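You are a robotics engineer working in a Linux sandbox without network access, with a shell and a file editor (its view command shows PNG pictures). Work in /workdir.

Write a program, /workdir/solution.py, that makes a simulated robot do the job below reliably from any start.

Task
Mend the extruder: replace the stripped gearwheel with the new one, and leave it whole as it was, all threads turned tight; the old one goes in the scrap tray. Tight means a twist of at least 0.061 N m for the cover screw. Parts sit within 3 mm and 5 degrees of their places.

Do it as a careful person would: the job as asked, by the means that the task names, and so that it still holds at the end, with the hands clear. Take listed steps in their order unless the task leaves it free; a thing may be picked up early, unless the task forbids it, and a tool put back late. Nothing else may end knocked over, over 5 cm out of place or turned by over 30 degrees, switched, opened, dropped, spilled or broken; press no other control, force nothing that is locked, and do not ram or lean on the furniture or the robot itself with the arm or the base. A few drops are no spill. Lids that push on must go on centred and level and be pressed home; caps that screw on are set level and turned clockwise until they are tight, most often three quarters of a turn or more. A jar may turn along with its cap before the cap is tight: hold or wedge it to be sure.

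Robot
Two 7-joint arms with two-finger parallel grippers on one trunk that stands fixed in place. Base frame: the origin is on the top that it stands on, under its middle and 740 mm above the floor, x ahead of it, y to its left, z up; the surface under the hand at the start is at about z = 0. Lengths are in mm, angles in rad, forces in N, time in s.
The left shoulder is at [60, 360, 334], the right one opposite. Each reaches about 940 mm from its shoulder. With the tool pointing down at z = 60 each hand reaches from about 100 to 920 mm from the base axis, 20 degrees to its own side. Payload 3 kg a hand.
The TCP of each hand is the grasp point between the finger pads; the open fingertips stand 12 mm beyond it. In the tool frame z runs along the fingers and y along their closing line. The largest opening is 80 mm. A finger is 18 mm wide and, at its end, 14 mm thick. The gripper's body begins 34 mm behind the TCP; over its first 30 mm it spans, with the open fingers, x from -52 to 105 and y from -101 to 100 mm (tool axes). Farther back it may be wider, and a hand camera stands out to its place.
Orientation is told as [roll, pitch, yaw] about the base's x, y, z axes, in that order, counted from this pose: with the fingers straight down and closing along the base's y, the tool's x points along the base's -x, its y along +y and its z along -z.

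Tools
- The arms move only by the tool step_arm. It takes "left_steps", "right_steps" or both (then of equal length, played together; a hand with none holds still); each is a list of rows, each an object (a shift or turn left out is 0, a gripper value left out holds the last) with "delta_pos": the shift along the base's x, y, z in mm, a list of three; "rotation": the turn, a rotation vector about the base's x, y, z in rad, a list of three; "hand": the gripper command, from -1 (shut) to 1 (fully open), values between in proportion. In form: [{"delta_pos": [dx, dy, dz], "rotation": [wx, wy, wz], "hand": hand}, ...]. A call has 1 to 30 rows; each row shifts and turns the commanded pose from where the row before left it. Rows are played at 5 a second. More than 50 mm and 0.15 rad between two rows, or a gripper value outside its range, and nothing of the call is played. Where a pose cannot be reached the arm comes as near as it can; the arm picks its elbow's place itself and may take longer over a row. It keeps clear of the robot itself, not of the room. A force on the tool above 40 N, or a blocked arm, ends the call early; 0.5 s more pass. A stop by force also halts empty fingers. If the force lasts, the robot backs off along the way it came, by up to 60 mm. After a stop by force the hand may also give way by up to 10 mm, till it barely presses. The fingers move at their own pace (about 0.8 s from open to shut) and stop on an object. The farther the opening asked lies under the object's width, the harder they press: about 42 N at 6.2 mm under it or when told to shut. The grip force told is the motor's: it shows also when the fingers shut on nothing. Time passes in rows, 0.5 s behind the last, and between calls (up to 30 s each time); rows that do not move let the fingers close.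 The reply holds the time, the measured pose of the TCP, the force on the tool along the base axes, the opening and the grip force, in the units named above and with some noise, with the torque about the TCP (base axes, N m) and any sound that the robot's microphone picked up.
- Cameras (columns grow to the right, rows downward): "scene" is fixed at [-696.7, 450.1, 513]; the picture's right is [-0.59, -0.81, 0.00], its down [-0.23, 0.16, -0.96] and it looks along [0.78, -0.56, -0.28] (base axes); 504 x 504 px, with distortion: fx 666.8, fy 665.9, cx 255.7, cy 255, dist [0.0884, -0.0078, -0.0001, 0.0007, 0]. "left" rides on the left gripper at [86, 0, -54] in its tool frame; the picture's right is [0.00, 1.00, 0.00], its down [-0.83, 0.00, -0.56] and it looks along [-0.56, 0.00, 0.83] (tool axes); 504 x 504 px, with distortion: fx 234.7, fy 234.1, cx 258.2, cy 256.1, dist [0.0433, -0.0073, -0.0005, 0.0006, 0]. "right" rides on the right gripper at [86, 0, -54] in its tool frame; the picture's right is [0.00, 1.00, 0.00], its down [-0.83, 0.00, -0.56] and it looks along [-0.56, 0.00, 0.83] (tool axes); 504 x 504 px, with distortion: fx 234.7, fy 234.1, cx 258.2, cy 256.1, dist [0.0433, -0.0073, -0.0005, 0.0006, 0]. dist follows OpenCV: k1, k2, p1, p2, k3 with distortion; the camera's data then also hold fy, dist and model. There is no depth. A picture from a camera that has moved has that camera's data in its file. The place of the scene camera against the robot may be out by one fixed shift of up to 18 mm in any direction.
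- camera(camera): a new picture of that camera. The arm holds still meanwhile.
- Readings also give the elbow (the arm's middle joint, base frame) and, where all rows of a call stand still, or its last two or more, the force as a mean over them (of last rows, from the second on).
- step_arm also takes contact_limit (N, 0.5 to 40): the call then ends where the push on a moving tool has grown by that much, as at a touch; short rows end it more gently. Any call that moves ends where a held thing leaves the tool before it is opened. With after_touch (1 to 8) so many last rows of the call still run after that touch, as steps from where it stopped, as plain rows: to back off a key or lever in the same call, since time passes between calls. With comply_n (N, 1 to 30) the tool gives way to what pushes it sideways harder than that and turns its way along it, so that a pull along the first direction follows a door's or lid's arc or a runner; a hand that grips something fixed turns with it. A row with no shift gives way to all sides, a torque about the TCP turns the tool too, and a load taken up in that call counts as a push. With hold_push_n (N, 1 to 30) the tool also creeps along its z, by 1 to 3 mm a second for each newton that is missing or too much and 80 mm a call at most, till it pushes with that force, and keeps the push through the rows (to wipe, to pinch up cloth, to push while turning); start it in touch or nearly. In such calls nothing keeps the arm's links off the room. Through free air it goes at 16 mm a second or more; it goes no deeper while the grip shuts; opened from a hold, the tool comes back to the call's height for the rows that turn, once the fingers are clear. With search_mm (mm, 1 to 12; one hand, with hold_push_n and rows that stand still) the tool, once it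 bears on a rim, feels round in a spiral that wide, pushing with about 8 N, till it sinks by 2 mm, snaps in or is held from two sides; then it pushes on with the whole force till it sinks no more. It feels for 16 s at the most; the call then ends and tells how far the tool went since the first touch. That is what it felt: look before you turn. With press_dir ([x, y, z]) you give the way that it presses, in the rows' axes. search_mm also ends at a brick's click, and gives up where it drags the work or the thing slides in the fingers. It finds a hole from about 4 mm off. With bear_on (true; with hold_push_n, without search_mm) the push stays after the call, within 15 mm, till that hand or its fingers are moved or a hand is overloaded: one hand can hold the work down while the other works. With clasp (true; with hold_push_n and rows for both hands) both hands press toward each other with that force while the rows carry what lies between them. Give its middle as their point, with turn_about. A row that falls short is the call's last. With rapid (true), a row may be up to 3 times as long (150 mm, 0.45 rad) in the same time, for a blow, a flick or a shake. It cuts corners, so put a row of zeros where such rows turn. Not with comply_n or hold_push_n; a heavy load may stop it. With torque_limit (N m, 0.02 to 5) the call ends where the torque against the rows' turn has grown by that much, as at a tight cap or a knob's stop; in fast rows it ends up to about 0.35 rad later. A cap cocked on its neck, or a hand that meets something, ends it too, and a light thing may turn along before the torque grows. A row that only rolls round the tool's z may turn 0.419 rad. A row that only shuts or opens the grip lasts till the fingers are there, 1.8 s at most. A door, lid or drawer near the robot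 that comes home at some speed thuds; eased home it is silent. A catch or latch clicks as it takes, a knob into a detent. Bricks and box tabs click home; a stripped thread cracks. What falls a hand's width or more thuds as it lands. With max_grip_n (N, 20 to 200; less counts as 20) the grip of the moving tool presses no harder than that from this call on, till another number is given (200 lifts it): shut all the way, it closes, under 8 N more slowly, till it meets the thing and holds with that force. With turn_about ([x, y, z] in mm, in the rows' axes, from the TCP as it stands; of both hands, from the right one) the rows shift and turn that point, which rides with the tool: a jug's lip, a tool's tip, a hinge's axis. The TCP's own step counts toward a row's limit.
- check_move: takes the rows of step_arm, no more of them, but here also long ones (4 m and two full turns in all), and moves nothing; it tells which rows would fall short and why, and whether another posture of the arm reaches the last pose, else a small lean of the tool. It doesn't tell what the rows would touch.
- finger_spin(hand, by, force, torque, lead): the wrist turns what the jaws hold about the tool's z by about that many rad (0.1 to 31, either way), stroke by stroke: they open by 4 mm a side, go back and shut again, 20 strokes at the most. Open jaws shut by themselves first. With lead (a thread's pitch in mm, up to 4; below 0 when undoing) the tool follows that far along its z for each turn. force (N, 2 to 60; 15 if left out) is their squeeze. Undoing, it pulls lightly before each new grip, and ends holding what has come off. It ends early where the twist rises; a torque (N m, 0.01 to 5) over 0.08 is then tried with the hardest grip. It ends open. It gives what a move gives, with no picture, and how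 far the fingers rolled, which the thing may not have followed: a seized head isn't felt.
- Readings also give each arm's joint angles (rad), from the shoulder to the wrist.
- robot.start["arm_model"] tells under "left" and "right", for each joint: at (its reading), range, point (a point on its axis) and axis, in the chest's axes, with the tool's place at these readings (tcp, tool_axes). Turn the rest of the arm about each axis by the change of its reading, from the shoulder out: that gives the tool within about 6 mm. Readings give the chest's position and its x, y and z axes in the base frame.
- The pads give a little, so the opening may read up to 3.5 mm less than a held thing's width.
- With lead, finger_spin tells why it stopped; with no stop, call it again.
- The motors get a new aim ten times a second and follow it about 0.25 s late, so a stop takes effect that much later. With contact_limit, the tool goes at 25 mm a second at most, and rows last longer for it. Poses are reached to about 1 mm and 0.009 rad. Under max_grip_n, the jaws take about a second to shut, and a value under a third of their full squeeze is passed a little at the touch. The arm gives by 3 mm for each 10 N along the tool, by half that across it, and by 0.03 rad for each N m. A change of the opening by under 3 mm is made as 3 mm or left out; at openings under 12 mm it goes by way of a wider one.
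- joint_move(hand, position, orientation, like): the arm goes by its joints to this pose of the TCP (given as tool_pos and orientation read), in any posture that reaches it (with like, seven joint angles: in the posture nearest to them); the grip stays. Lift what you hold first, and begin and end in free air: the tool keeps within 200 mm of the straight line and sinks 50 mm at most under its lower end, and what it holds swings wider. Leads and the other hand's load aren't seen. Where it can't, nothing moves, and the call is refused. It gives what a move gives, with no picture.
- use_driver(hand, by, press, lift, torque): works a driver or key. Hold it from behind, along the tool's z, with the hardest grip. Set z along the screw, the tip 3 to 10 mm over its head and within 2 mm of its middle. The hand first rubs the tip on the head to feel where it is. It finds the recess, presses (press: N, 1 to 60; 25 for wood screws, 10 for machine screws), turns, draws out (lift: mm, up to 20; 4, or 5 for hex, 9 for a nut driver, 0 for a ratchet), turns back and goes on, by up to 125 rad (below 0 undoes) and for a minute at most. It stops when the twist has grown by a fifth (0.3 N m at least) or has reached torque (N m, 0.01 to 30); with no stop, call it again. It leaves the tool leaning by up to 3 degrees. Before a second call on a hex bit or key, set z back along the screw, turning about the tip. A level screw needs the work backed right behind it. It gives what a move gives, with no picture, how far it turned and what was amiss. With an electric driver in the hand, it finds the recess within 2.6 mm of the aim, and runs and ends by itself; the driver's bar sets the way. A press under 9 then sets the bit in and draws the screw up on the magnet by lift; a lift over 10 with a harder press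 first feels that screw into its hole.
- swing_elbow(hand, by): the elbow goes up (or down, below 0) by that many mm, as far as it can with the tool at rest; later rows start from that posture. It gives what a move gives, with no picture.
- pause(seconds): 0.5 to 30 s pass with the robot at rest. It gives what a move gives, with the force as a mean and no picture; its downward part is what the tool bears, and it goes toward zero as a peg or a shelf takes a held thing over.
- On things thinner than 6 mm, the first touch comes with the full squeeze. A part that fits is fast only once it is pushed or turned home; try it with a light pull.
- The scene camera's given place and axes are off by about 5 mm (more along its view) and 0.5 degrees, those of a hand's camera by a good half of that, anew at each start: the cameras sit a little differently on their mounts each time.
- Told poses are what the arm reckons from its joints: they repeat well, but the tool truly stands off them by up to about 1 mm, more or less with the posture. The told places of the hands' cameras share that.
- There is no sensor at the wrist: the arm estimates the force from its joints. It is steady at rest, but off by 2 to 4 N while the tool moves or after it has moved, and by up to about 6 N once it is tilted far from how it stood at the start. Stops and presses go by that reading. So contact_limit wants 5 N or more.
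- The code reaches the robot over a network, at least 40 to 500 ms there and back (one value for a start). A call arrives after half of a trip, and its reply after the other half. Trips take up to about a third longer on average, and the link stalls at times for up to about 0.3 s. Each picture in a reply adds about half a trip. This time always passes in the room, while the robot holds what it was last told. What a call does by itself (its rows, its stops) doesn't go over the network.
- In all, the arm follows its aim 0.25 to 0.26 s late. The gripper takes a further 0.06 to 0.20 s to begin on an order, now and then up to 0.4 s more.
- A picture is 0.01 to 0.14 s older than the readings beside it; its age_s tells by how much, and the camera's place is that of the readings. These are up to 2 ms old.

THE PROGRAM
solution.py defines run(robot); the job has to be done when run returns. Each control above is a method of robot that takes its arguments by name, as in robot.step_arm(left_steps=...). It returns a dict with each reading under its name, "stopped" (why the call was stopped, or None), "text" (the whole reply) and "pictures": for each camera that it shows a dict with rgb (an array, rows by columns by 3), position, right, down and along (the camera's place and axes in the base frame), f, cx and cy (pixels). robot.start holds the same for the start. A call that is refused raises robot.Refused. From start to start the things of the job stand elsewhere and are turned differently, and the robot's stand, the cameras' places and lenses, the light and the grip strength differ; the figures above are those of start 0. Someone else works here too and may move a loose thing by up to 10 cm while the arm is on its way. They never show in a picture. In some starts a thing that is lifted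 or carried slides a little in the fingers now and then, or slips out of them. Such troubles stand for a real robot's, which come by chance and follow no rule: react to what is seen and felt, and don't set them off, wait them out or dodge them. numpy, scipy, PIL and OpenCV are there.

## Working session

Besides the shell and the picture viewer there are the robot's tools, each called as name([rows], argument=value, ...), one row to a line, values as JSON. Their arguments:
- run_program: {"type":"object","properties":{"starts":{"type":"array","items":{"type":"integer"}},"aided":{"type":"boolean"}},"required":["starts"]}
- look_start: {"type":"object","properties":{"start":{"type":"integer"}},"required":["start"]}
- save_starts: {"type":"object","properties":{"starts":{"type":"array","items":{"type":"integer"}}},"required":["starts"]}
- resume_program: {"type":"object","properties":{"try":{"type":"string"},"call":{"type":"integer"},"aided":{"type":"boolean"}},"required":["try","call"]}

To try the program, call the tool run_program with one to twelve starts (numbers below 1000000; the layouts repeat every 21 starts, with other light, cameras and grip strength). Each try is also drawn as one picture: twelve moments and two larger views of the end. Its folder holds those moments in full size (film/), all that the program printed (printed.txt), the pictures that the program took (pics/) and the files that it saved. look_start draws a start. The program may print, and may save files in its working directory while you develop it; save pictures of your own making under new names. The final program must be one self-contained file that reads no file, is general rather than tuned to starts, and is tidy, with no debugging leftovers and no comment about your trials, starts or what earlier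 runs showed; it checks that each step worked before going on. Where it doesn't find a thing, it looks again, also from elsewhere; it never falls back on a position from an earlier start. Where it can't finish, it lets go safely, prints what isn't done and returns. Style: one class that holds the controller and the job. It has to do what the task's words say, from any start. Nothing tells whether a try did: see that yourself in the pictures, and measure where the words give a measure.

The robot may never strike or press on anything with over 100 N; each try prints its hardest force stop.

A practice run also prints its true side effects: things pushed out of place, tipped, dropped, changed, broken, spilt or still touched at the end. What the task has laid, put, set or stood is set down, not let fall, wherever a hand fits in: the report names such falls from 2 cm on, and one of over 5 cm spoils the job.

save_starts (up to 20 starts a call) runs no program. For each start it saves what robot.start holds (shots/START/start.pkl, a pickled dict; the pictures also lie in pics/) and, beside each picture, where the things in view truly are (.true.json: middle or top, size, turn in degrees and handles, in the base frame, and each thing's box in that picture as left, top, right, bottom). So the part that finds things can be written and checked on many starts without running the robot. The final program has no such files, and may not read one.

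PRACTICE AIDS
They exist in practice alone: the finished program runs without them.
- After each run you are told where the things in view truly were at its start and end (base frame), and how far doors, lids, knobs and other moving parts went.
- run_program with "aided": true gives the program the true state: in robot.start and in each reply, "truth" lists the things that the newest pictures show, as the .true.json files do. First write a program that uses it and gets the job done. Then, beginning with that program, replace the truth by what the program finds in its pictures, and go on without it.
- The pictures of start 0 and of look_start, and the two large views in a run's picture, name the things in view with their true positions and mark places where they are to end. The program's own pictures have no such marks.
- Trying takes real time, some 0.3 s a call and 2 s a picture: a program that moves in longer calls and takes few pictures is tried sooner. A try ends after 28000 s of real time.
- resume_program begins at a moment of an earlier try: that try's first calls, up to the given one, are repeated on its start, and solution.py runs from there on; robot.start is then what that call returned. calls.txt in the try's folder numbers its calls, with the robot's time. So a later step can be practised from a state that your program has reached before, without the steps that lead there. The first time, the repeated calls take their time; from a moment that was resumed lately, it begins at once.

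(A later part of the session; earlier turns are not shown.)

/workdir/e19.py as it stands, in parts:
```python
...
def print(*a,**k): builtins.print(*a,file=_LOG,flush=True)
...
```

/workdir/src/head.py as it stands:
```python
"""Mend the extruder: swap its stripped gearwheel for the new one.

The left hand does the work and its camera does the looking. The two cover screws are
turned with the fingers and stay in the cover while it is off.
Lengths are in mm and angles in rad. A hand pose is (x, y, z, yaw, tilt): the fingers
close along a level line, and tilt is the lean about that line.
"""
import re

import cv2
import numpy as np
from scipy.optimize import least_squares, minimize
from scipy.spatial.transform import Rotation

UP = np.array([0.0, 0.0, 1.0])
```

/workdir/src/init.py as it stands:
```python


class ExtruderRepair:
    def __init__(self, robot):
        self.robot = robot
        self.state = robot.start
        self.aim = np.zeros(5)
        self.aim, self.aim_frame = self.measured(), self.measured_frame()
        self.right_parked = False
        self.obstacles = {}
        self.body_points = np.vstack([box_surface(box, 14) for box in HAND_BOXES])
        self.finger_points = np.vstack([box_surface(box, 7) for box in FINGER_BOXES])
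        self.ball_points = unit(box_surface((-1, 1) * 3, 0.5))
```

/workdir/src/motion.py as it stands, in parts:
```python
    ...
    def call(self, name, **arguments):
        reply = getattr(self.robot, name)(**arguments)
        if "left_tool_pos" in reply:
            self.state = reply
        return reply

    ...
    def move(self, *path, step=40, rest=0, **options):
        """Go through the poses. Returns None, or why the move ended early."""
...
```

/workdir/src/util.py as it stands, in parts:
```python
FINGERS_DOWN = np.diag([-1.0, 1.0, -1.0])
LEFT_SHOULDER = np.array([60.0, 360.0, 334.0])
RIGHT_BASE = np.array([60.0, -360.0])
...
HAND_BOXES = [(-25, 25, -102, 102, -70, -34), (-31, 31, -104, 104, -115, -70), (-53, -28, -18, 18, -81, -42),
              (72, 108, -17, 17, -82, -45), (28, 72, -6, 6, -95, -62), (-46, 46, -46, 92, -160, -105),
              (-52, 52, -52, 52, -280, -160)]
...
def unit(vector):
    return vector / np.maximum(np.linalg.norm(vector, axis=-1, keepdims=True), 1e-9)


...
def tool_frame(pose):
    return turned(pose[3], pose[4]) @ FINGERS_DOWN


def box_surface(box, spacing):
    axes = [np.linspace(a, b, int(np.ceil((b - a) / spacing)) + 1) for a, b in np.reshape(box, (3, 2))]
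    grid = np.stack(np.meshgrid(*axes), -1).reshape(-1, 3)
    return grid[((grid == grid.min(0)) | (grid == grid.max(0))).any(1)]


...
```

View /workdir/tmp/m.png

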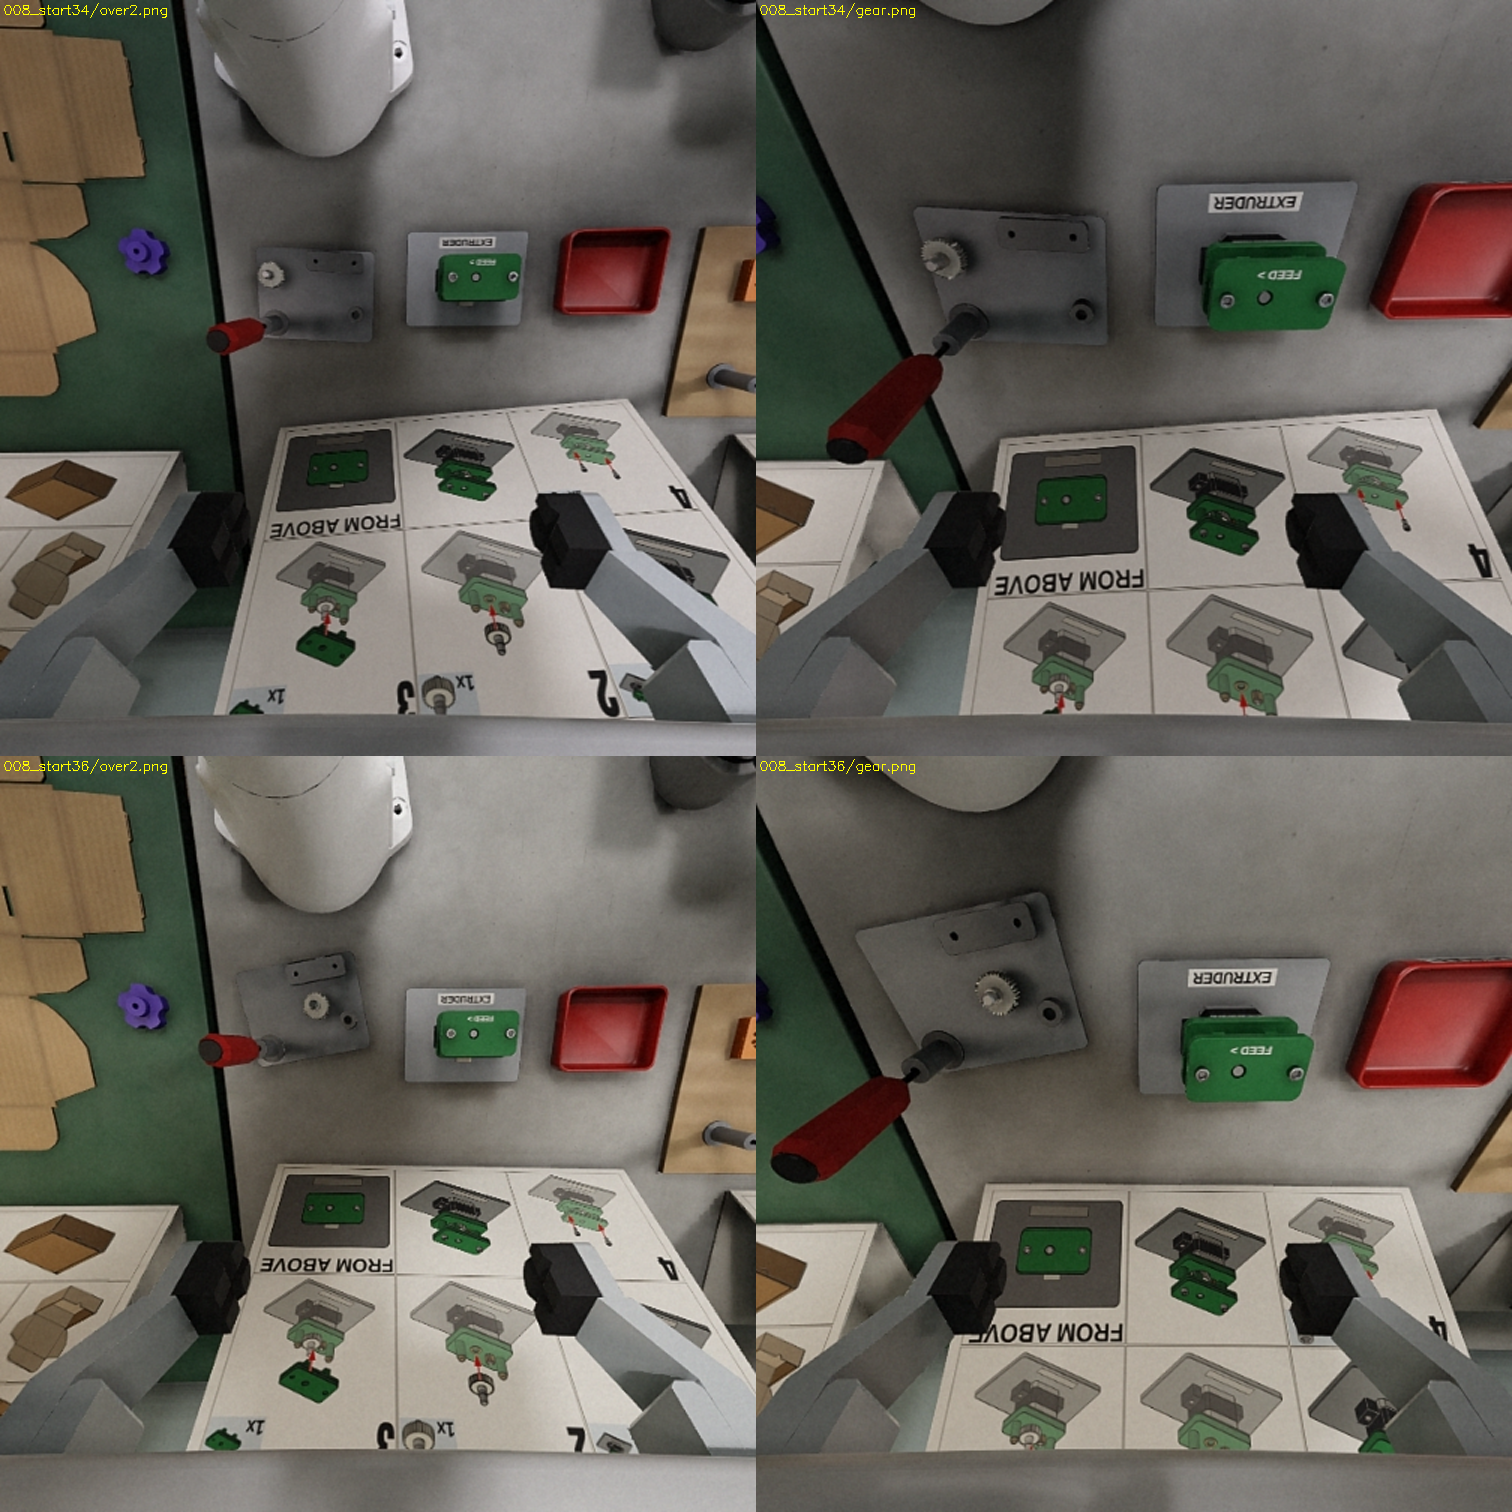

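```bash
cd /workdir && python3 -c "
import pickle
p,d=pickle.load(open('runs/008_start34/over2.pkl','rb'))
for t in d['truth']: print({k:v for k,v in t.items() if k not in('box',)})
print({k:(v if k!='rgb' else v.shape) for k,v in p.items()})
"; cat runs/025*/log.txt | head -90
```

```text
{'name': 'gearwheel', 'centre': [247.0, -417.0, 20.0], 'size': [26.0, 26.0, 31.0], 'yaw': 91.0, 'tilt': 0, 'foot_top_z': [4.0, 35.0]}
{'name': 'extruder cover', 'centre': [253.0, -205.0, 70.0], 'size': [70.0, 40.0, 16.0], 'yaw': -90.0, 'tilt': 0, 'foot_top_z': [63.0, 78.0]}
{'name': 'cover screw', 'centre': [253.0, -178.0, 75.0], 'size': [8.0, 8.0, 15.0], 'yaw': -90.0, 'tilt': 0, 'foot_top_z': [68.0, 83.0]}
{'name': 'cover screw', 'centre': [253.0, -232.0, 75.0], 'size': [8.0, 8.0, 15.0], 'yaw': -90.0, 'tilt': 0, 'foot_top_z': [68.0, 83.0]}
{'name': 'stripped gearwheel', 'centre': [253.0, -210.0, 62.0], 'size': [26.0, 26.0, 31.0], 'yaw': -90.0, 'tilt': 0, 'foot_top_z': [46.0, 77.0]}
{'name': 'scrap', 'top': [248.0, -55.0, 4.0], 'size': [94.0, 79.0], 'yaw': -90.0}
{'name': 'red hex driver', 'centre': [301.0, -419.0, 78.0], 'size': [25.0, 25.0, 142.0], 'yaw': -93.0, 'tilt': 1, 'foot_top_z': [7.0, 149.0]}
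{'name': 'extruder leaflet', 'centre': [505.0, -207.0, 133.0], 'size': [420.0, 193.0, 265.0], 'yaw': -85.0, 'tilt': 0, 'foot_top_z': [0.0, 265.0]}
{'name': 'extruder body', 'centre': [253.0, -205.0, 37.0], 'size': [130.0, 100.0, 73.0], 'yaw': -90.0, 'tilt': 0, 'foot_top_z': [0.0, 73.0]}
{'name': 'tool stand', 'centre': [269.0, -372.0, 23.0], 'size': [130.0, 100.0, 46.0], 'yaw': -93.0, 'tilt': 0, 'foot_top_z': [0.0, 46.0]}
{'name': 'scrap tray', 'centre': [248.0, -55.0, 13.0], 'size': [100.0, 85.0, 26.0], 'yaw': -90.0, 'tilt': 0, 'foot_top_z': [0.0, 26.0]}
{'name': 'purple knob', 'centre': [225.0, -551.0, 10.0], 'size': [44.0, 46.0, 20.0], 'yaw': -75.0, 'tilt': 0, 'foot_top_z': [0.0, 20.0]}
{'name': 'blue hex driver', 'centre': [363.0, 90.0, 83.0], 'size': [25.0, 25.0, 142.0], 'yaw': -90.0, 'tilt': 0, 'foot_top_z': [12.0, 154.0]}
{'position': array([ 268.1, -290.3,  420.5]), 'right': array([5.2e-03, 1.0e+00, 9.0e-04]), 'down': array([ 0.9696, -0.0053,  0.2446]), 'along': array([ 2.446e-01, -4.000e-04, -9.696e-01]), 'f': 234.7, 'cx': 258.2, 'cy': 256.1, 'fy': 234.1, 'dist': array([ 0.0433, -0.0073, -0.0005,  0.0006,  0.    ]), 'model': 'radial', 'age_s': 0.046, 'rgb': (504, 504, 3)}
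6.9 [0.401, -0.003, -1.972, 1.747, 0.0, 1.391, -0.803] [59.6, -923.7, 455.8]
yaws [ 0.5 -0.  -0.5 -1.1 -1.6 -2.1 -2.6 -3.1 -3.7 -4.2 -4.7 -5.2]
0 (137, -228, 0) 14.6 [0.401, -0.005, -1.97]
   -0.50   b   b   b   b   8   .   .   b   .   b   .   . 
   -0.25   b   b   b   b  21   .   6   b   .   b   .   . 
    0.00   c   b   b   b   c   .   c   b   .   b   c   . 
    0.25   c   b   b   b   .   .   b   b   b   b   c   . 
    0.50   .   b   b   b   .   .   b   b   b   b   c   . 
3 (39, -180, 0) 26.6 [0.4, -0.01, -1.967]
   -0.50   b   b   b   8   8   8   c   b   b   b   b   b 
   -0.25   b   b   c  37  37  29   b   b   b   b   b   b 
    0.00   b   b   b   b   b   b   b   b   b   b   b   b 
    0.25   b   b   b   b   b   b   b   b   c   c   c  29 
    0.50   c   b   b   b   b   b   b   b   b  31  31  19 
7 (141, -220, 0) 40.5 [0.4, -0.01, -1.967]
   -0.50   b   b   b   .   .   5   .   b   .   .   b   b 
   -0.25   b   b   b   .   .  12   .   b   b   .   b   b 
    0.00   c   b   b   .   5  21   .   b   b   .   .   b 
    0.25   c   b   b   .   b   b   b   b   b   .   .   c 
    0.50   8   b   .   .   b   b   b   b   b   .   .   c 
9 (282, -164, 0) 49.9 [0.4, -0.01, -1.967]
   -0.50   .   .   .   .   .   .   .   .   .   .   .   . 
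   -0.25   .   .   .   .   .   .   .   .   .   .   .   . 
    0.00   .   .   .   .   .   .   .   .   .   .   .   . 
    0.25   .   5   .   .   .   .   .   .   .   .   .   . 
    0.50   .   .   .   .   .   .   .   .   .   .   .   . 
13 (247, -417, 4) 52.4 [0.387, -0.003, -1.957]
   -0.50   b   b   b   c   .   .   .   .   .   .   .   . 
   -0.25   .   .   .   .   .   .   .   .   .   .   .   . 
    0.00   .   .   .   .   .   .   .   .   .   .   .   . 
    0.25   .   .   .   .   .   .   .   .   .   .   .   . 
    0.50   .   .   .   .   .   .   .   .   .   b   .   . 
15 (223, -365, 4) 55.1 [-0.066, 0.04, -1.527]
   -0.50   .   b   b   b   .   .   .   .   .   .   .   . 
   -0.25   .   b   b   b   .   .   .   .   .   .   .   . 
    0.00   .   .   .   .   .   .   .   .   .   .   .   . 
    0.25   .   .   .   .   .   .   .   b   .   .   b   . 
    0.50   .   .   .   .   .   .   .   b   .   .   b   b 
16 (251, -416, 0) 58.7 [-0.152, 0.014, -1.428]
   -0.50   .   .   .   .   .   .   .   .   b   .   .   . 
   -0.25   .   .   .   b   .   .   .   .   .   .   b   . 
    0.00   .   .   .   .   .   .   .   .   .   b   b   b 
    0.25   .   .   .   .   b   b   b   .   .   b   b   7 
    0.50   .   .   b   .   .   .   .   .   .   .   .   . 
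17 (210, -315, 10) 63.1 [-0.059, -0.007, -1.508]
   -0.50   .   .   .   .   .   .   .   .   .   .   .   . 
   -0.25   .   .   .   .   .   .  10   .   .   b   .   b 
    0.00   .   .   .   b   .   .   .   .   .   b   .   c 
    0.25   c   .   .   b   b   .   .   .   .   .   b  10 
    0.50   .   .   .   .   .   .   .   .   .   .   .   . 
19 (315, -410, 0) 63.1 [-0.059, -0.007, -1.508]
   -0.50   .   .   .   .   .   .   .   .   .   .   .   b 
   -0.25   .   .   .   .   .   .   .   .   .   .   .   . 
    0.00   .   b   .   .   .   .   .   .   .   .   .   . 
    0.25   .   b   b   .   .   .   .   .  20   .   .   . 
    0.50   .   b   .   .   .   b   .   .   7   .   .   . 
10 (119, -107, 0) 70.2 [0.476, -0.005, -2.046]
   -0.50   b   b   c   c   8   7   .   .   .   8   8   b 
   -0.25   b   c  37  24  21  17  11  11   5  21  19  26 
    0.00  38  49  31  28  28  26  37  39  20  28  28  26 
    0.25  21  32  21  21  17  26  47  47  38  25  21  23 
    0.50   5  20  12  12   b   b  31  31  31  21  12  13 
12 (346, -366, 0) 83.7 [-0.058, 0.047, -1.541]
   -0.50   .   .   .   .   .   .   .   .   .   .   .   . 
   -0.25   .  11   .   .   .   .   .   .   .   .   .   . 
    0.00   .  12   .   .   .   .   .   .   .   .   .   . 
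    0.25   .   .   .   .   .   .   .   .   .   .   .   . 
    0.50   .   .   .   .   .   .   .   .   .   .   .   . 
2 (339, -247, 0) 85.6 [-0.017, -0.007, -1.55]
   -0.50   .   .   .   .   .   .   .   .   .   .   .   . 
   -0.25   9  11  11   .   .   .   .   .   .   .   .   . 
    0.00   .  22  17   .   .   .   .   .   .   .   .   . 
    0.25   .   7   .   .   .   .   .   .   .   .   .   . 
    0.50   .   .   .   .   .   .   5   .   5   .   .   . 
(253, -358)   b   c   o   o   c   o   o   o   o   o   c   o 
(253, -378)   b   c   o   o   c   c   o   o   o   o   c   b 
(253, -412)   b   b   b   b   b   b   b   b   b   b   b   b 
(253, -420)   b   b   b   b   b   b   b   b   b   b   b   b 
(253, -332)   b   c   o   c   c   o   o   o   o   c   c   o 
(253, -278)   o   o   o   o   o   o   o   o   o   o   o   o 
(203, -182)   o   o   o   o   o   o   o   o   o   o   o   o 
(203, -128)   o   o   o   o   o   o   o   o   o   o   o   o 
```

```bash
cd /workdir && cat > e20.py <<'EOF'
import builtins, json
_LOG=open('log.txt','w')
def print(*a,**k): builtins.print(*a,file=_LOG,flush=True)
def fk(m,c,q):
    R=np.eye(3); t=np.zeros(3)
    for i in range(7):
        a=unit(np.array(m['axis'][i])); p=np.array(m['point'][i])
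        Ri=Rotation.from_rotvec(a*(q[i]-m['at'][i])).as_matrix()
        t=t+R@(p-Ri@p); R=R@Ri
    return R@np.array(m['tcp'])+t+c, R@np.array(m['tool_axes']).T
def run(robot):
  try:
    x=ExtruderRepair(robot)
    seed=int(abs(x.state['left_tool_pos'][0])*10); rs=np.random.RandomState(seed)
    p=x.state['right_tool_pos']
    x.call('step_arm',right_steps=[{'delta_pos':[0,0,(450-p[2])/5]}]*5)
    x.move(np.r_[x.aim[:2],380,0,0])
    m=robot.start['arm_model']['right']; c=np.array(robot.start['chest position'])
    x.move(np.array([290,-50,330,0,0.])); x.move(np.array([290,-50,230,-2.,0.]))
    for q1 in (0.0,0.7):
        q=[q1,-0.3,-1.57-q1,1.6,0,1.4,-0.8]
        P,R=fk(m,c,q)
        r=x.call('joint_move',hand='right',position=P.tolist(),orientation=Rotation.from_matrix(R@FINGERS_DOWN).as_euler('xyz').tolist(),like=q)
        print(json.dumps({'right':r['right_joint angles'],'tcp':r['right_tool_pos'],'t':r['t']}))
        n=0
        while n<70:
            yaw=rs.uniform(-5.0,0.1); tilt=rs.choice([0,rs.uniform(-0.5,0.9)]); z=rs.choice([25,25,60,95,130,200])
            b=rs.uniform(-0.2,1.3); u=np.array([np.cos(b),np.sin(b)])
            S=np.array([*(RIGHT_BASE+330*u),z,yaw,tilt]); E=np.array([*(RIGHT_BASE+90*u),z,yaw,tilt])
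            w=S[:3]-207*tool_frame(S)[:,2]
            if np.linalg.norm(w-LEFT_SHOULDER)>785: 
                S[:2]=RIGHT_BASE+260*u
                w=S[:3]-207*tool_frame(S)[:,2]
                if np.linalg.norm(w-LEFT_SHOULDER)>785: continue
            path=[np.r_[290,-50,230,yaw,tilt],S]+[S+(E-S)*i/22 for i in range(1,23)]
            rows,after=x.rows(path,1000,1.0)
            rep=robot.check_move(left_steps=rows)
            print(json.dumps({'poses':[a[0].round(3).tolist() for a in after],'rep':rep.get('left hand would fall short'),'text':rep['text'] if n<2 else ''}))
            n+=1
    x.call('camera',camera='scene')
  except Exception:
    import traceback; print(traceback.format_exc())
EOF
cat src/head.py src/util.py src/init.py src/motion.py src/plan.py e20.py > solution.py
```

```text
(no output)
```

run_program(starts=[1,6,21,23], aided=true)

```text
start 1: the program ran to its end; ended at 26 s after 147 calls; force stops 0; side effects: none; picture: runs/026_start1/film.png
truly, at the start (base frame, mm): gearwheel middle [337.0, -282.0, 16.0], turned -37.0 degrees; extruder cover middle [253.0, -155.0, 70.0], turned -90.0 degrees; cover screw middle [253.0, -128.0, 75.0], turned -90.0 degrees; cover screw middle [253.0, -182.0, 75.0], turned -90.0 degrees; stripped gearwheel middle [253.0, -160.0, 62.0], turned -90.0 degrees; red hex driver middle [237.0, -366.0, 78.0], turned -105.0 degrees; extruder leaflet middle [476.0, -183.0, 133.0], turned -88.0 degrees; purple knob middle [225.0, -501.0, 10.0], turned -75.0 degrees; tool stand middle [217.0, -313.0, 23.0], turned -105.0 degrees; brown mailer left lid wing middle [276.0, -602.0, 2.0], turned to 0.0 degrees (shut 90.0, open 0.0); brown mailer left back ear middle [184.0, -588.0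, 2.0], turned to 0.0 degrees (shut 90.0, open 0.0); extruder body middle [253.0, -155.0, 37.0], turned -90.0 degrees; brown mailer left outer wall middle [95.0, -582.0, 2.0], turned to 0.0 degrees (shut 90.0, open 0.0); mailer leaflet middle [554.0, -710.0, 133.0], turned -90.0 degrees; brown mailer tuck flap middle [360.0, -710.0, 2.0], turned to -0.0 degrees (shut 90.0, open 0.0); brown mailer lid middle [275.0, -710.0, 2.0], turned to -0.0 degrees (shut 90.0, open 0.0)
truly, at the end (base frame, mm): gearwheel middle [337.0, -282.0, 16.0], turned -37.0 degrees; extruder cover middle [253.0, -155.0, 70.0], turned -90.0 degrees; cover screw middle [253.0, -128.0, 75.0], turned -90.0 degrees; cover screw middle [253.0, -182.0, 75.0], turned -90.0 degrees; stripped gearwheel middle [253.0, -160.0, 62.0], turned -90.0 degrees; scrap top [248.0, -5.0, 4.0], turned -90.0 degrees; scrap tray middle [248.0, -5.0, 13.0], turned -90.0 degrees; extruder body middle [253.0, -155.0, 37.0], turned -90.0 degrees; extruder leaflet middle [476.0, -183.0, 133.0], turned -88.0 degrees; red hex driver middle [237.0, -366.0, 78.0], turned -105.0 degrees; tool stand middle [217.0, -313.0, 23.0], turned -105.0 degrees; brown mailer right inner wall middle [95.0, -902.0, 2.0], turned to 0.0 degrees (shut 90.0, open 0.0); brown mailer right wall top middle [95.0, -870.0, 2.0], turned to 0.0 degrees (shut 90.0, open 0.0); brown mailer right front ear middle [6.0, -832.0, 2.0], turned to -0.0 degrees (shut 90.0, open 0.0); brown mailer right outer wall middle [95.0, -837.0, 2.0], turned to 0.0 degrees (shut 90.0, open 0.0); blue pulley middle [225.0, -918.0, 10.0], turned -90.0 degrees
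truly, parts that move: brown mailer left lid wing turns from 90 (shut) to 0 (open) degrees: 0 at the start, 0 to 0 on the way, 0 at the end; brown mailer left back ear turns from 90 (shut) to 0 (open) degrees: 0 at the start, 0 to 0 on the way, 0 at the end; brown mailer left outer wall turns from 90 (shut) to 0 (open) degrees: 0 at the start, 0 to 0 on the way, 0 at the end; brown mailer tuck flap turns from 90 (shut) to 0 (open) degrees: -0 at the start, -0 to -0 on the way, -0 at the end; brown mailer lid turns from 90 (shut) to 0 (open) degrees: -0 at the start, -0 to -0 on the way, -0 at the end; brown mailer right inner wall turns from 90 (shut) to 0 (open) degrees: 0 at the start, 0 to 0 on the way, 0 at the end; brown mailer right front ear turns from 90 (shut) to 0 (open) degrees: -0 at the start, -0 to -0 on the way, -0 at the end; brown mailer right outer wall turns from 90 (shut) to 0 (open) degrees: 0 at the start, 0 to 0 on the way, 0 at the end

start 6: the program ran to its end; ended at 43 s after 147 calls; force stops 0; side effects: none; picture: runs/026_start6/film.png
truly, at the start (base frame, mm): gearwheel middle [318.0, -357.0, 16.0], turned 18.0 degrees; extruder cover middle [253.0, -205.0, 70.0], turned -90.0 degrees; cover screw middle [253.0, -178.0, 75.0], turned -90.0 degrees; cover screw middle [253.0, -232.0, 75.0], turned -90.0 degrees; stripped gearwheel middle [253.0, -210.0, 62.0], turned -90.0 degrees; scrap top [248.0, -55.0, 4.0], turned -90.0 degrees; red hex driver middle [270.0, -441.0, 78.0], turned -88.0 degrees; blue hex driver middle [363.0, 90.0, 83.0], turned -90.0 degrees; extruder leaflet middle [478.0, -230.0, 133.0], turned -84.0 degrees; tool stand middle [235.0, -396.0, 23.0], turned -88.0 degrees; purple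 knob middle [225.0, -551.0, 10.0], turned -75.0 degrees; fan grille middle [258.0, 105.0, 16.0], turned -90.0 degrees; scrap tray middle [248.0, -55.0, 13.0], turned -90.0 degrees; front cowl middle [345.0, 205.0, 15.0], turned -90.0 degrees; extruder body middle [253.0, -205.0, 37.0], turned -90.0 degrees; print head leaflet middle [532.0, 335.0, 133.0], turned -90.0 degrees
truly, at the end (base frame, mm): gearwheel middle [318.0, -357.0, 16.0], turned 18.0 degrees; extruder cover middle [253.0, -205.0, 70.0], turned -90.0 degrees; cover screw middle [253.0, -178.0, 75.0], turned -90.0 degrees; cover screw middle [253.0, -232.0, 75.0], turned -90.0 degrees; stripped gearwheel middle [253.0, -210.0, 62.0], turned -90.0 degrees; scrap top [248.0, -55.0, 4.0], turned -90.0 degrees; blue hex driver middle [363.0, 90.0, 83.0], turned -90.0 degrees; scrap tray middle [248.0, -55.0, 13.0], turned -90.0 degrees; extruder body middle [253.0, -205.0, 37.0], turned -90.0 degrees; fan grille middle [258.0, 105.0, 16.0], turned -90.0 degrees; extruder leaflet middle [478.0, -230.0, 133.0], turned -84.0 degrees; cowl screw middle [253.0, 179.0, 17.0], turned -90.0 degrees; front cowl middle [345.0, 205.0, 15.0], turned -90.0 degrees; red hex driver middle [270.0, -441.0, 78.0], turned -88.0 degrees; brown mailer right inner wall middle [95.0, -952.0, 2.0], turned to 0.0 degrees (shut 90.0, open 0.0); brown mailer right wall top middle [95.0, -920.0, 2.0], turned to 0.0 degrees (shut 90.0, open 0.0)
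truly, parts that move: brown mailer right inner wall turns from 90 (shut) to 0 (open) degrees: 0 at the start, 0 to 0 on the way, 0 at the end; brown mailer right wall top turns from 90 (shut) to 0 (open) degrees: 0 at the start, 0 to 0 on the way, 0 at the end

start 21: the program ran to its end; ended at 38 s after 147 calls; force stops 0; side effects: none; picture: runs/026_start21/film.png
truly, at the start (base frame, mm): gearwheel middle [137.0, -228.0, 16.0], turned -177.0 degrees; extruder cover middle [253.0, -305.0, 70.0], turned -90.0 degrees; cover screw middle [253.0, -332.0, 75.0], turned -90.0 degrees; stripped gearwheel middle [253.0, -310.0, 62.0], turned -90.0 degrees; scrap top [248.0, -155.0, 4.0], turned -90.0 degrees; blue hex driver middle [363.0, -10.0, 83.0], turned -90.0 degrees; extruder leaflet middle [467.0, -303.0, 133.0], turned -84.0 degrees; purple knob middle [225.0, -651.0, 10.0], turned -75.0 degrees; tool stand middle [163.0, -477.0, 23.0], turned -78.0 degrees; brown mailer left lid wing middle [276.0, -752.0, 2.0], turned to 0.0 degrees (shut 90.0, open 0.0); extruder body middle [253.0, -305.0, 37.0], turned -90.0 degrees; print head leaflet middle [532.0, 235.0, 133.0], turned -90.0 degrees; brown mailer left back ear middle [185.0, -738.0, 2.0], turned to 0.0 degrees (shut 90.0, open 0.0); mailer leaflet middle [554.0, -860.0, 133.0], turned -90.0 degrees; brown mailer left inner wall middle [95.0, -668.0, 2.0], turned to 0.0 degrees (shut 90.0, open 0.0); front cowl middle [345.0, 105.0, 15.0], turned -90.0 degrees
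truly, at the end (base frame, mm): gearwheel middle [137.0, -228.0, 16.0], turned -177.0 degrees; extruder cover middle [253.0, -305.0, 70.0], turned -90.0 degrees; stripped gearwheel middle [253.0, -310.0, 62.0], turned -90.0 degrees; scrap top [248.0, -155.0, 4.0], turned -90.0 degrees; blue hex driver middle [363.0, -10.0, 83.0], turned -90.0 degrees; fan grille middle [258.0, 5.0, 16.0], turned -90.0 degrees; scrap tray middle [248.0, -155.0, 13.0], turned -90.0 degrees; cowl screw middle [253.0, 79.0, 17.0], turned -90.0 degrees; front cowl middle [345.0, 105.0, 15.0], turned -90.0 degrees; cowl screw middle [253.0, 121.0, 17.0], turned -90.0 degrees; extruder body middle [253.0, -305.0, 37.0], turned -90.0 degrees; extruder leaflet middle [467.0, -303.0, 133.0], turned -84.0 degrees; print head board middle [308.0, 235.0, 26.0], turned -90.0 degrees; print head leaflet middle [532.0, 235.0, 133.0], turned -90.0 degrees; brown mailer right front ear middle [6.0, -982.0, 2.0], turned to -0.0 degrees (shut 90.0, open 0.0); brown mailer right outer wall middle [95.0, -987.0, 2.0], turned to 0.0 degrees (shut 90.0, open 0.0)
truly, parts that move: brown mailer left lid wing turns from 90 (shut) to 0 (open) degrees: 0 at the start, 0 to 0 on the way, 0 at the end; brown mailer left back ear turns from 90 (shut) to 0 (open) degrees: 0 at the start, 0 to 0 on the way, 0 at the end; brown mailer left inner wall turns from 90 (shut) to 0 (open) degrees: 0 at the start, 0 to 0 on the way, 0 at the end; brown mailer right outer wall turns from 90 (shut) to 0 (open) degrees: 0 at the start, 0 to 0 on the way, 0 at the end; brown mailer right front ear turns from 90 (shut) to 0 (open) degrees: -0 at the start, -0 to -0 on the way, -0 at the end

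start 23: the program ran to its end; ended at 82 s after 147 calls; force stops 0; side effects: none; picture: runs/026_start23/film.png
truly, at the start (base frame, mm): gearwheel middle [339.0, -247.0, 16.0], turned 176.0 degrees; extruder cover middle [253.0, -405.0, 70.0], turned -90.0 degrees; cover screw middle [253.0, -378.0, 75.0], turned -90.0 degrees; cover screw middle [253.0, -432.0, 75.0], turned -90.0 degrees; stripped gearwheel middle [253.0, -410.0, 62.0], turned -90.0 degrees; red hex driver middle [204.0, -612.0, 78.0], turned -70.0 degrees; brown mailer left inner wall middle [95.0, -768.0, 2.0], turned to 0.0 degrees (shut 90.0, open 0.0); brown mailer left wall top middle [95.0, -800.0, 2.0], turned to 0.0 degrees (shut 90.0, open 0.0); brown mailer left outer wall middle [95.0, -832.0, 2.0], turned to 0.0 degrees (shut 90.0, open 0.0); brown mailer left front ear middle [6.0, -838.0, 2.0], turned to -0.0 degrees (shut 90.0, open 0.0); brown mailer left back ear middle [185.0, -838.0, 2.0], turned to 0.0 degrees (shut 90.0, open 0.0); blue hex driver middle [363.0, -110.0, 83.0], turned -90.0 degrees; purple knob middle [225.0, -751.0, 10.0], turned -75.0 degrees; print head leaflet middle [532.0, 135.0, 133.0], turned -90.0 degrees; brown mailer middle [95.0, -960.0, 2.0], turned -90.0 degrees; brown mailer front wall middle [5.0, -960.0, 2.0], turned to 0.0 degrees (shut 90.0, open 0.0)
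truly, at the end (base frame, mm): gearwheel middle [339.0, -247.0, 16.0], turned 176.0 degrees; extruder cover middle [253.0, -405.0, 70.0], turned -90.0 degrees; cover screw middle [253.0, -378.0, 75.0], turned -90.0 degrees; cover screw middle [253.0, -432.0, 75.0], turned -90.0 degrees; stripped gearwheel middle [253.0, -410.0, 62.0], turned -90.0 degrees; blue hex driver middle [363.0, -110.0, 83.0], turned -90.0 degrees; fan grille middle [258.0, -95.0, 16.0], turned -90.0 degrees; cowl screw middle [253.0, 21.0, 17.0], turned -90.0 degrees; front cowl middle [345.0, 5.0, 15.0], turned -90.0 degrees; print head jig middle [308.0, 135.0, 33.0], turned -90.0 degrees; print head board middle [308.0, 135.0, 26.0], turned -90.0 degrees; scrap tray middle [248.0, -255.0, 13.0], turned -90.0 degrees; print head leaflet middle [532.0, 135.0, 133.0], turned -90.0 degrees; hotend middle [341.0, 275.0, 20.0], turned -90.0 degrees; brown mailer front wall middle [5.0, -960.0, 2.0], turned to 0.0 degrees (shut 90.0, open 0.0); brown mailer middle [95.0, -960.0, 2.0], turned -90.0 degrees
truly, parts that move: brown mailer left inner wall turns from 90 (shut) to 0 (open) degrees: 0 at the start, 0 to 0 on the way, 0 at the end; brown mailer left wall top turns from 90 (shut) to 0 (open) degrees: 0 at the start, 0 to 0 on the way, 0 at the end; brown mailer left outer wall turns from 90 (shut) to 0 (open) degrees: 0 at the start, 0 to 0 on the way, 0 at the end; brown mailer left front ear turns from 90 (shut) to 0 (open) degrees: -0 at the start, -0 to -0 on the way, -0 at the end; brown mailer left back ear turns from 90 (shut) to 0 (open) degrees: 0 at the start, 0 to 0 on the way, 0 at the end; brown mailer front wall turns from 90 (shut) to 0 (open) degrees: 0 at the start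, 0 to 0 on the way, 0 at the end
```

```bash
cd /workdir && cat > tmp/an1.py <<'EOF'
import json,glob,re,collections
C=collections.Counter()
k=0
for f in sorted(glob.glob('runs/026_*/log.txt')):
    for l in open(f):
        if not l.startswith('{'): print(l[:200]); continue
        d=json.loads(l)
        if 'right' in d: print(d); continue
        if k<5: print(len(d['poses']),d['rep'],'|',d['text'][:300]); k+=1
        C[re.sub(r'[-\d.]+','#',d['rep'] or 'None')[:110]]+=1
for a,b in C.most_common(14): print(b,a)
EOF
python3 tmp/an1.py
```

```text
{'right': [0.01, -0.321, -1.569, 1.595, -0.019, 1.405, -0.789], 'tcp': [2.3, -945.3, 519.8], 't': 12.2}
24 row 17, 19, 20, 21, 22, 23, 24 (row 17: the arm would meet the other arm; short by 10.0 mm and 0.0 rad; no clear posture reaches the last pose from here) | left hand would fall short: row 17, 19, 20, 21, 22, 23, 24 (row 17: the arm would meet the other arm; short by 10.0 mm and 0.0 rad; no clear posture reaches the last pose from here)
25 row 15, 16, 17, 18, 19, 20, 21, 22, 23, 24, 25 (row 15: the arm would meet the robot's body; short by 8.0 mm and 0.0 rad; no clear posture reaches the last pose from here) | left hand would fall short: row 15, 16, 17, 18, 19, 20, 21, 22, 23, 24, 25 (row 15: the arm would meet the robot's body; short by 8.0 mm and 0.0 rad; no clear posture reaches the last pose from here)
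26 row 20, 21, 22, 23, 24, 25, 26 (row 20: the arm would meet the robot's body; short by 13.0 mm and 0.0 rad; no clear posture reaches the last pose from here) | 
25 row 17, 18, 19, 20, 21, 22, 23, 24, 25 (row 17: the arm would meet the other arm; short by 8.0 mm and 0.0 rad; no clear posture reaches the last pose from here) | 
25 row 20, 21, 22, 23, 24, 25 (row 20: the arm would meet the other arm; short by 11.0 mm and 0.0 rad; no clear posture reaches the last pose from here) | 
{'right': [0.634, -0.328, -2.185, 1.599, -0.037, 1.403, -0.777], 'tcp': [29.0, -971.0, 408.1], 't': 20.1}
{'right': [-0.003, -0.319, -1.557, 1.6, -0.016, 1.4, -0.791], 'tcp': [2.4, -944.8, 520.0], 't': 12.1}
{'right': [0.632, -0.323, -2.183, 1.604, -0.035, 1.398, -0.775], 'tcp': [29.9, -971.1, 408.8], 't': 25.6}
{'right': [-0.002, -0.321, -1.553, 1.602, -0.021, 1.4, -0.782], 'tcp': [3.4, -944.6, 519.8], 't': 13.4}
{'right': [0.637, -0.333, -2.183, 1.593, -0.042, 1.408, -0.773], 'tcp': [29.6, -971.5, 408.4], 't': 48.2}
{'right': [0.0, -0.319, -1.557, 1.599, -0.023, 1.401, -0.789], 'tcp': [2.4, -945.0, 520.4], 't': 12.0}
{'right': [0.637, -0.326, -2.19, 1.599, -0.031, 1.403, -0.777], 'tcp': [29.0, -971.3, 408.7], 't': 28.4}
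73 row #, #, #, #, #, #, #, #, #, #, # (row #: the arm would meet the robot's body; short by # mm and # rad; no c
48 row #, #, #, #, #, #, #, # (row #: the arm would meet the other arm; short by # mm and # rad; no clear posture
43 row #, #, #, #, #, #, # (row #: the arm would meet the other arm; short by # mm and # rad; no clear posture re
39 row #, #, #, #, #, #, #, #, #, # (row #: the arm would meet the robot's body; short by # mm and # rad; no clea
37 row #, #, #, #, #, # (row #: the arm would meet the robot's body; short by # mm and # rad; no clear posture re
35 row #, #, #, #, #, #, # (row #: the arm would meet the robot's body; short by # mm and # rad; no clear posture
33 row #, #, #, #, #, #, #, #, # (row #: the arm would meet the robot's body; short by # mm and # rad; no clear p
26 row #, #, #, #, #, #, #, # (row #: the arm would meet the robot's body; short by # mm and # rad; no clear post
21 row #, #, #, #, #, #, #, #, # (row #: the arm would meet the other arm; short by # mm and # rad; no clear post
21 row #, #, #, #, #, # (row #: the arm would meet the other arm; short by # mm and # rad; no clear posture reach
19 row #, #, #, #, #, #, #, #, #, #, #, #, #, #, #, #, #, #, #, #, #, #, # (row #: joint # at its end (# is at th
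15 row #, #, #, #, #, #, #, #, #, #, # (row #: the arm would meet the other arm; short by # mm and # rad; no clea
14 row #, #, #, #, #, #, #, #, #, #, #, # (row #: the arm would meet the other arm; short by # mm and # rad; no c
13 row #, #, #, #, # (row #: the arm would meet the other arm; short by # mm and # rad; no clear posture reaches 
```

```bash
cd /workdir && cat > tmp/an2.py <<'EOF'
import json,glob,re,collections,sys
import numpy as np
exec(open('src/head.py').read()); exec(open('src/util.py').read())
D=[]; other=collections.Counter()
for f in sorted(glob.glob('runs/026_*/log.txt')):
    for l in open(f):
        d=json.loads(l)
        if 'right' in d: q=d['right']; continue
        if not d['rep']: other['none']+=1; continue
        m=re.search(r'\(row (\d+): ([^;]*);',d['rep'])
        if not m: other[d['rep'][-100:]]+=1; continue
        i=int(m.group(1))-1; P=np.array(d['poses']); n0=len(P)-23
        if i<=n0: other['early '+m.group(2)[:30]]+=1; continue
        if 'meet' not in m.group(2): other[m.group(2)[:30]]+=1; continue
        D.append((P[i-1],P[i],q,'body' in m.group(2)))
print(len(D),other.most_common(12))
body=np.vstack([box_surface(b,8) for b in HAND_BOXES])
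import matplotlib; matplotlib.use('Agg'); import matplotlib.pyplot as plt
fig,ax=plt.subplots(2,3,figsize=(15,10))
for a,b,q,isb in D:
    p=(a+b)/2; F=tool_frame(p); pts=body@F.T+p[:3]
    r=np.linalg.norm(pts[:,:2]-RIGHT_BASE,axis=1)
    k=r.argmin(); c='r' if isb else 'b'
    ax[0,0].plot(r[k],pts[k,2],c+'.')
    ax[0,1 if isb else 2].plot(pts[k,0]-60,pts[k,1]+360,'.',c=plt.cm.jet(pts[k,2]/330))
    w=p[:3]-207*F[:,2]
    if not isb: ax[1,0 if q[0]<0.3 else 1].plot(w[0]-60,w[1]+360,'.',c=plt.cm.jet((w[2]-150)/260))
    ax[1,2].plot(body[k,0]+np.random.randn(),body[k,1]+np.random.randn(),c+'.')
for a in ax.ravel(): a.grid()
plt.tight_layout(); plt.savefig('tmp/m.png',dpi=70)
import pickle; pickle.dump(D,open('tmp/bd.pkl','wb'))
EOF
python3 tmp/an2.py
```

```text
511 [('early joint 1 at its end (1 is at th', 19), ('joint 1, 2 at its end (1 is at', 13), ('early joint 1, 2 at its end (1 is at', 8), ('joint 1 at its end (1 is at th', 4), ('early the arm would meet the other a', 3), ('early joint 6 at its end (1 is at th', 1), ("early the arm would meet the robot's", 1)]Traceback (most recent call last):
  File "/workdir/tmp/an2.py", line 18, in <module>
    import matplotlib; matplotlib.use('Agg'); import matplotlib.pyplot as plt
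    ^^^^^^^^^^^^^^^^^
ModuleNotFoundError: No module named 'matplotlib'
```

```bash
cd /workdir && cat > plot.py <<'EOF'
import numpy as np, cv2
class Plot:
    def __init__(s,xr,yr,size=420,title=''):
        s.xr,s.yr,s.n=xr,yr,size; s.im=np.full((size,size,3),255,np.uint8)
        for r,ax in((xr,0),(yr,1)):
            st=10**np.floor(np.log10((r[1]-r[0])/2.5)); 
            if (r[1]-r[0])/st>12: st*=5
            for v in np.arange(np.ceil(r[0]/st)*st,r[1],st):
                p=s.px(v,yr[0]) if ax==0 else s.px(xr[0],v); q=s.px(v,yr[1]) if ax==0 else s.px(xr[1],v)
                cv2.line(s.im,p,q,(225,225,225),1); cv2.putText(s.im,f'{v:g}',(p[0]+1,p[1]-3),0,0.35,(0,0,0))
        cv2.putText(s.im,title,(30,14),0,0.45,(0,0,0))
    def px(s,x,y): return int((x-s.xr[0])/(s.xr[1]-s.xr[0])*(s.n-1)),int((s.yr[1]-y)/(s.yr[1]-s.yr[0])*(s.n-1))
    def dot(s,x,y,c=(0,0,255),r=2):
        if np.isscalar(c): c=tuple(int(v) for v in cv2.applyColorMap(np.uint8([[np.clip(c,0,1)*255]]),cv2.COLORMAP_JET)[0,0])
        cv2.circle(s.im,s.px(x,y),r,c,-1)
    def line(s,xs,ys,c=(0,0,255)):
        cv2.polylines(s.im,[np.array([s.px(x,y) for x,y in zip(xs,ys)],np.int32)],False,c,1,cv2.LINE_AA)
def save(name,plots,cols):
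    ims=[p.im for p in plots]
    while len(ims)%cols: ims.append(np.full_like(ims[0],255))
    cv2.imwrite(name,np.vstack([np.hstack(ims[i:i+cols]) for i in range(0,len(ims),cols)]))
EOF
python3 - <<'EOF'
s=open('/workdir/tmp/an2.py').read()
s=s[:s.index('import matplotlib')]+'''
sys.path.insert(0,'.'); from plot import *
A=[Plot((40,180),(0,350),title='r,z'),Plot((-30,170),(-60,160),title='body'),Plot((-30,170),(-60,160),title='arm'),Plot((0,300),(-50,250),title='wrist q0'),Plot((0,300),(-50,250),title='wrist q.63'),Plot((-120,120),(-120,120))]
for a,b,q,isb in D:
    p=(a+b)/2; F=tool_frame(p); pts=body@F.T+p[:3]
    r=np.linalg.norm(pts[:,:2]-RIGHT_BASE,axis=1)
    k=r.argmin(); c=(0,0,255) if isb else (255,0,0)
    A[0].dot(r[k],pts[k,2],c)
    A[1 if isb else 2].dot(pts[k,0]-60,pts[k,1]+360,pts[k,2]/330)
    w=p[:3]-207*F[:,2]
    if not isb: A[3 if q[0]<0.3 else 4].dot(w[0]-60,w[1]+360,(w[2]-150)/260)
    A[5].dot(body[k,0]+np.random.randn(),body[k,1]+np.random.randn(),c)
save('tmp/m.png',A,3)
import pickle; pickle.dump(D,open('tmp/bd.pkl','wb'))
'''
open('/workdir/tmp/an2.py','w').write(s)
EOF
python3 tmp/an2.py; grep -h "joint 1" runs/026_start1/log.txt | head -3 | python3 -c "
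import sys,json
for l in sys.stdin:
    d=json.loads(l); print(d['poses'][-23],d['rep'][-330:])"
```

```text
511 [('early joint 1 at its end (1 is at th', 19), ('joint 1, 2 at its end (1 is at', 13), ('early joint 1, 2 at its end (1 is at', 8), ('joint 1 at its end (1 is at th', 4), ('early the arm would meet the other a', 3), ('early joint 6 at its end (1 is at th', 1), ("early the arm would meet the robot's", 1)]
[320.0, -359.9, 130.0, -4.858, 0.0] row 4, 5, 6, 7, 8, 9, 10, 11, 12, 13, 14, 15, 16, 17, 18, 19, 20, 21, 22, 23, 24, 25, 26 (row 4: joint 1 at its end (1 is at the shoulder); short by 263.0 mm and 0.0 rad; no clear posture reaches the last pose from here)
[175.9, -51.0, 60.0, -4.401, 0.648] row 13, 14, 15, 16, 17, 18, 19, 20, 21, 22, 23, 24, 25, 26 (row 13: joint 1, 2 at its end (1 is at the shoulder); short by 13.0 mm and 0.0 rad; no clear posture reaches the last pose from here)
[199.4, -60.9, 25.0, -4.345, 0.623] row 12, 13, 14, 15, 16, 17, 18, 19, 20, 21, 22, 23, 24, 25, 26 (row 12: joint 1, 2 at its end (1 is at the shoulder); short by 11.0 mm and 0.0 rad; no clear posture reaches the last pose from here)
```

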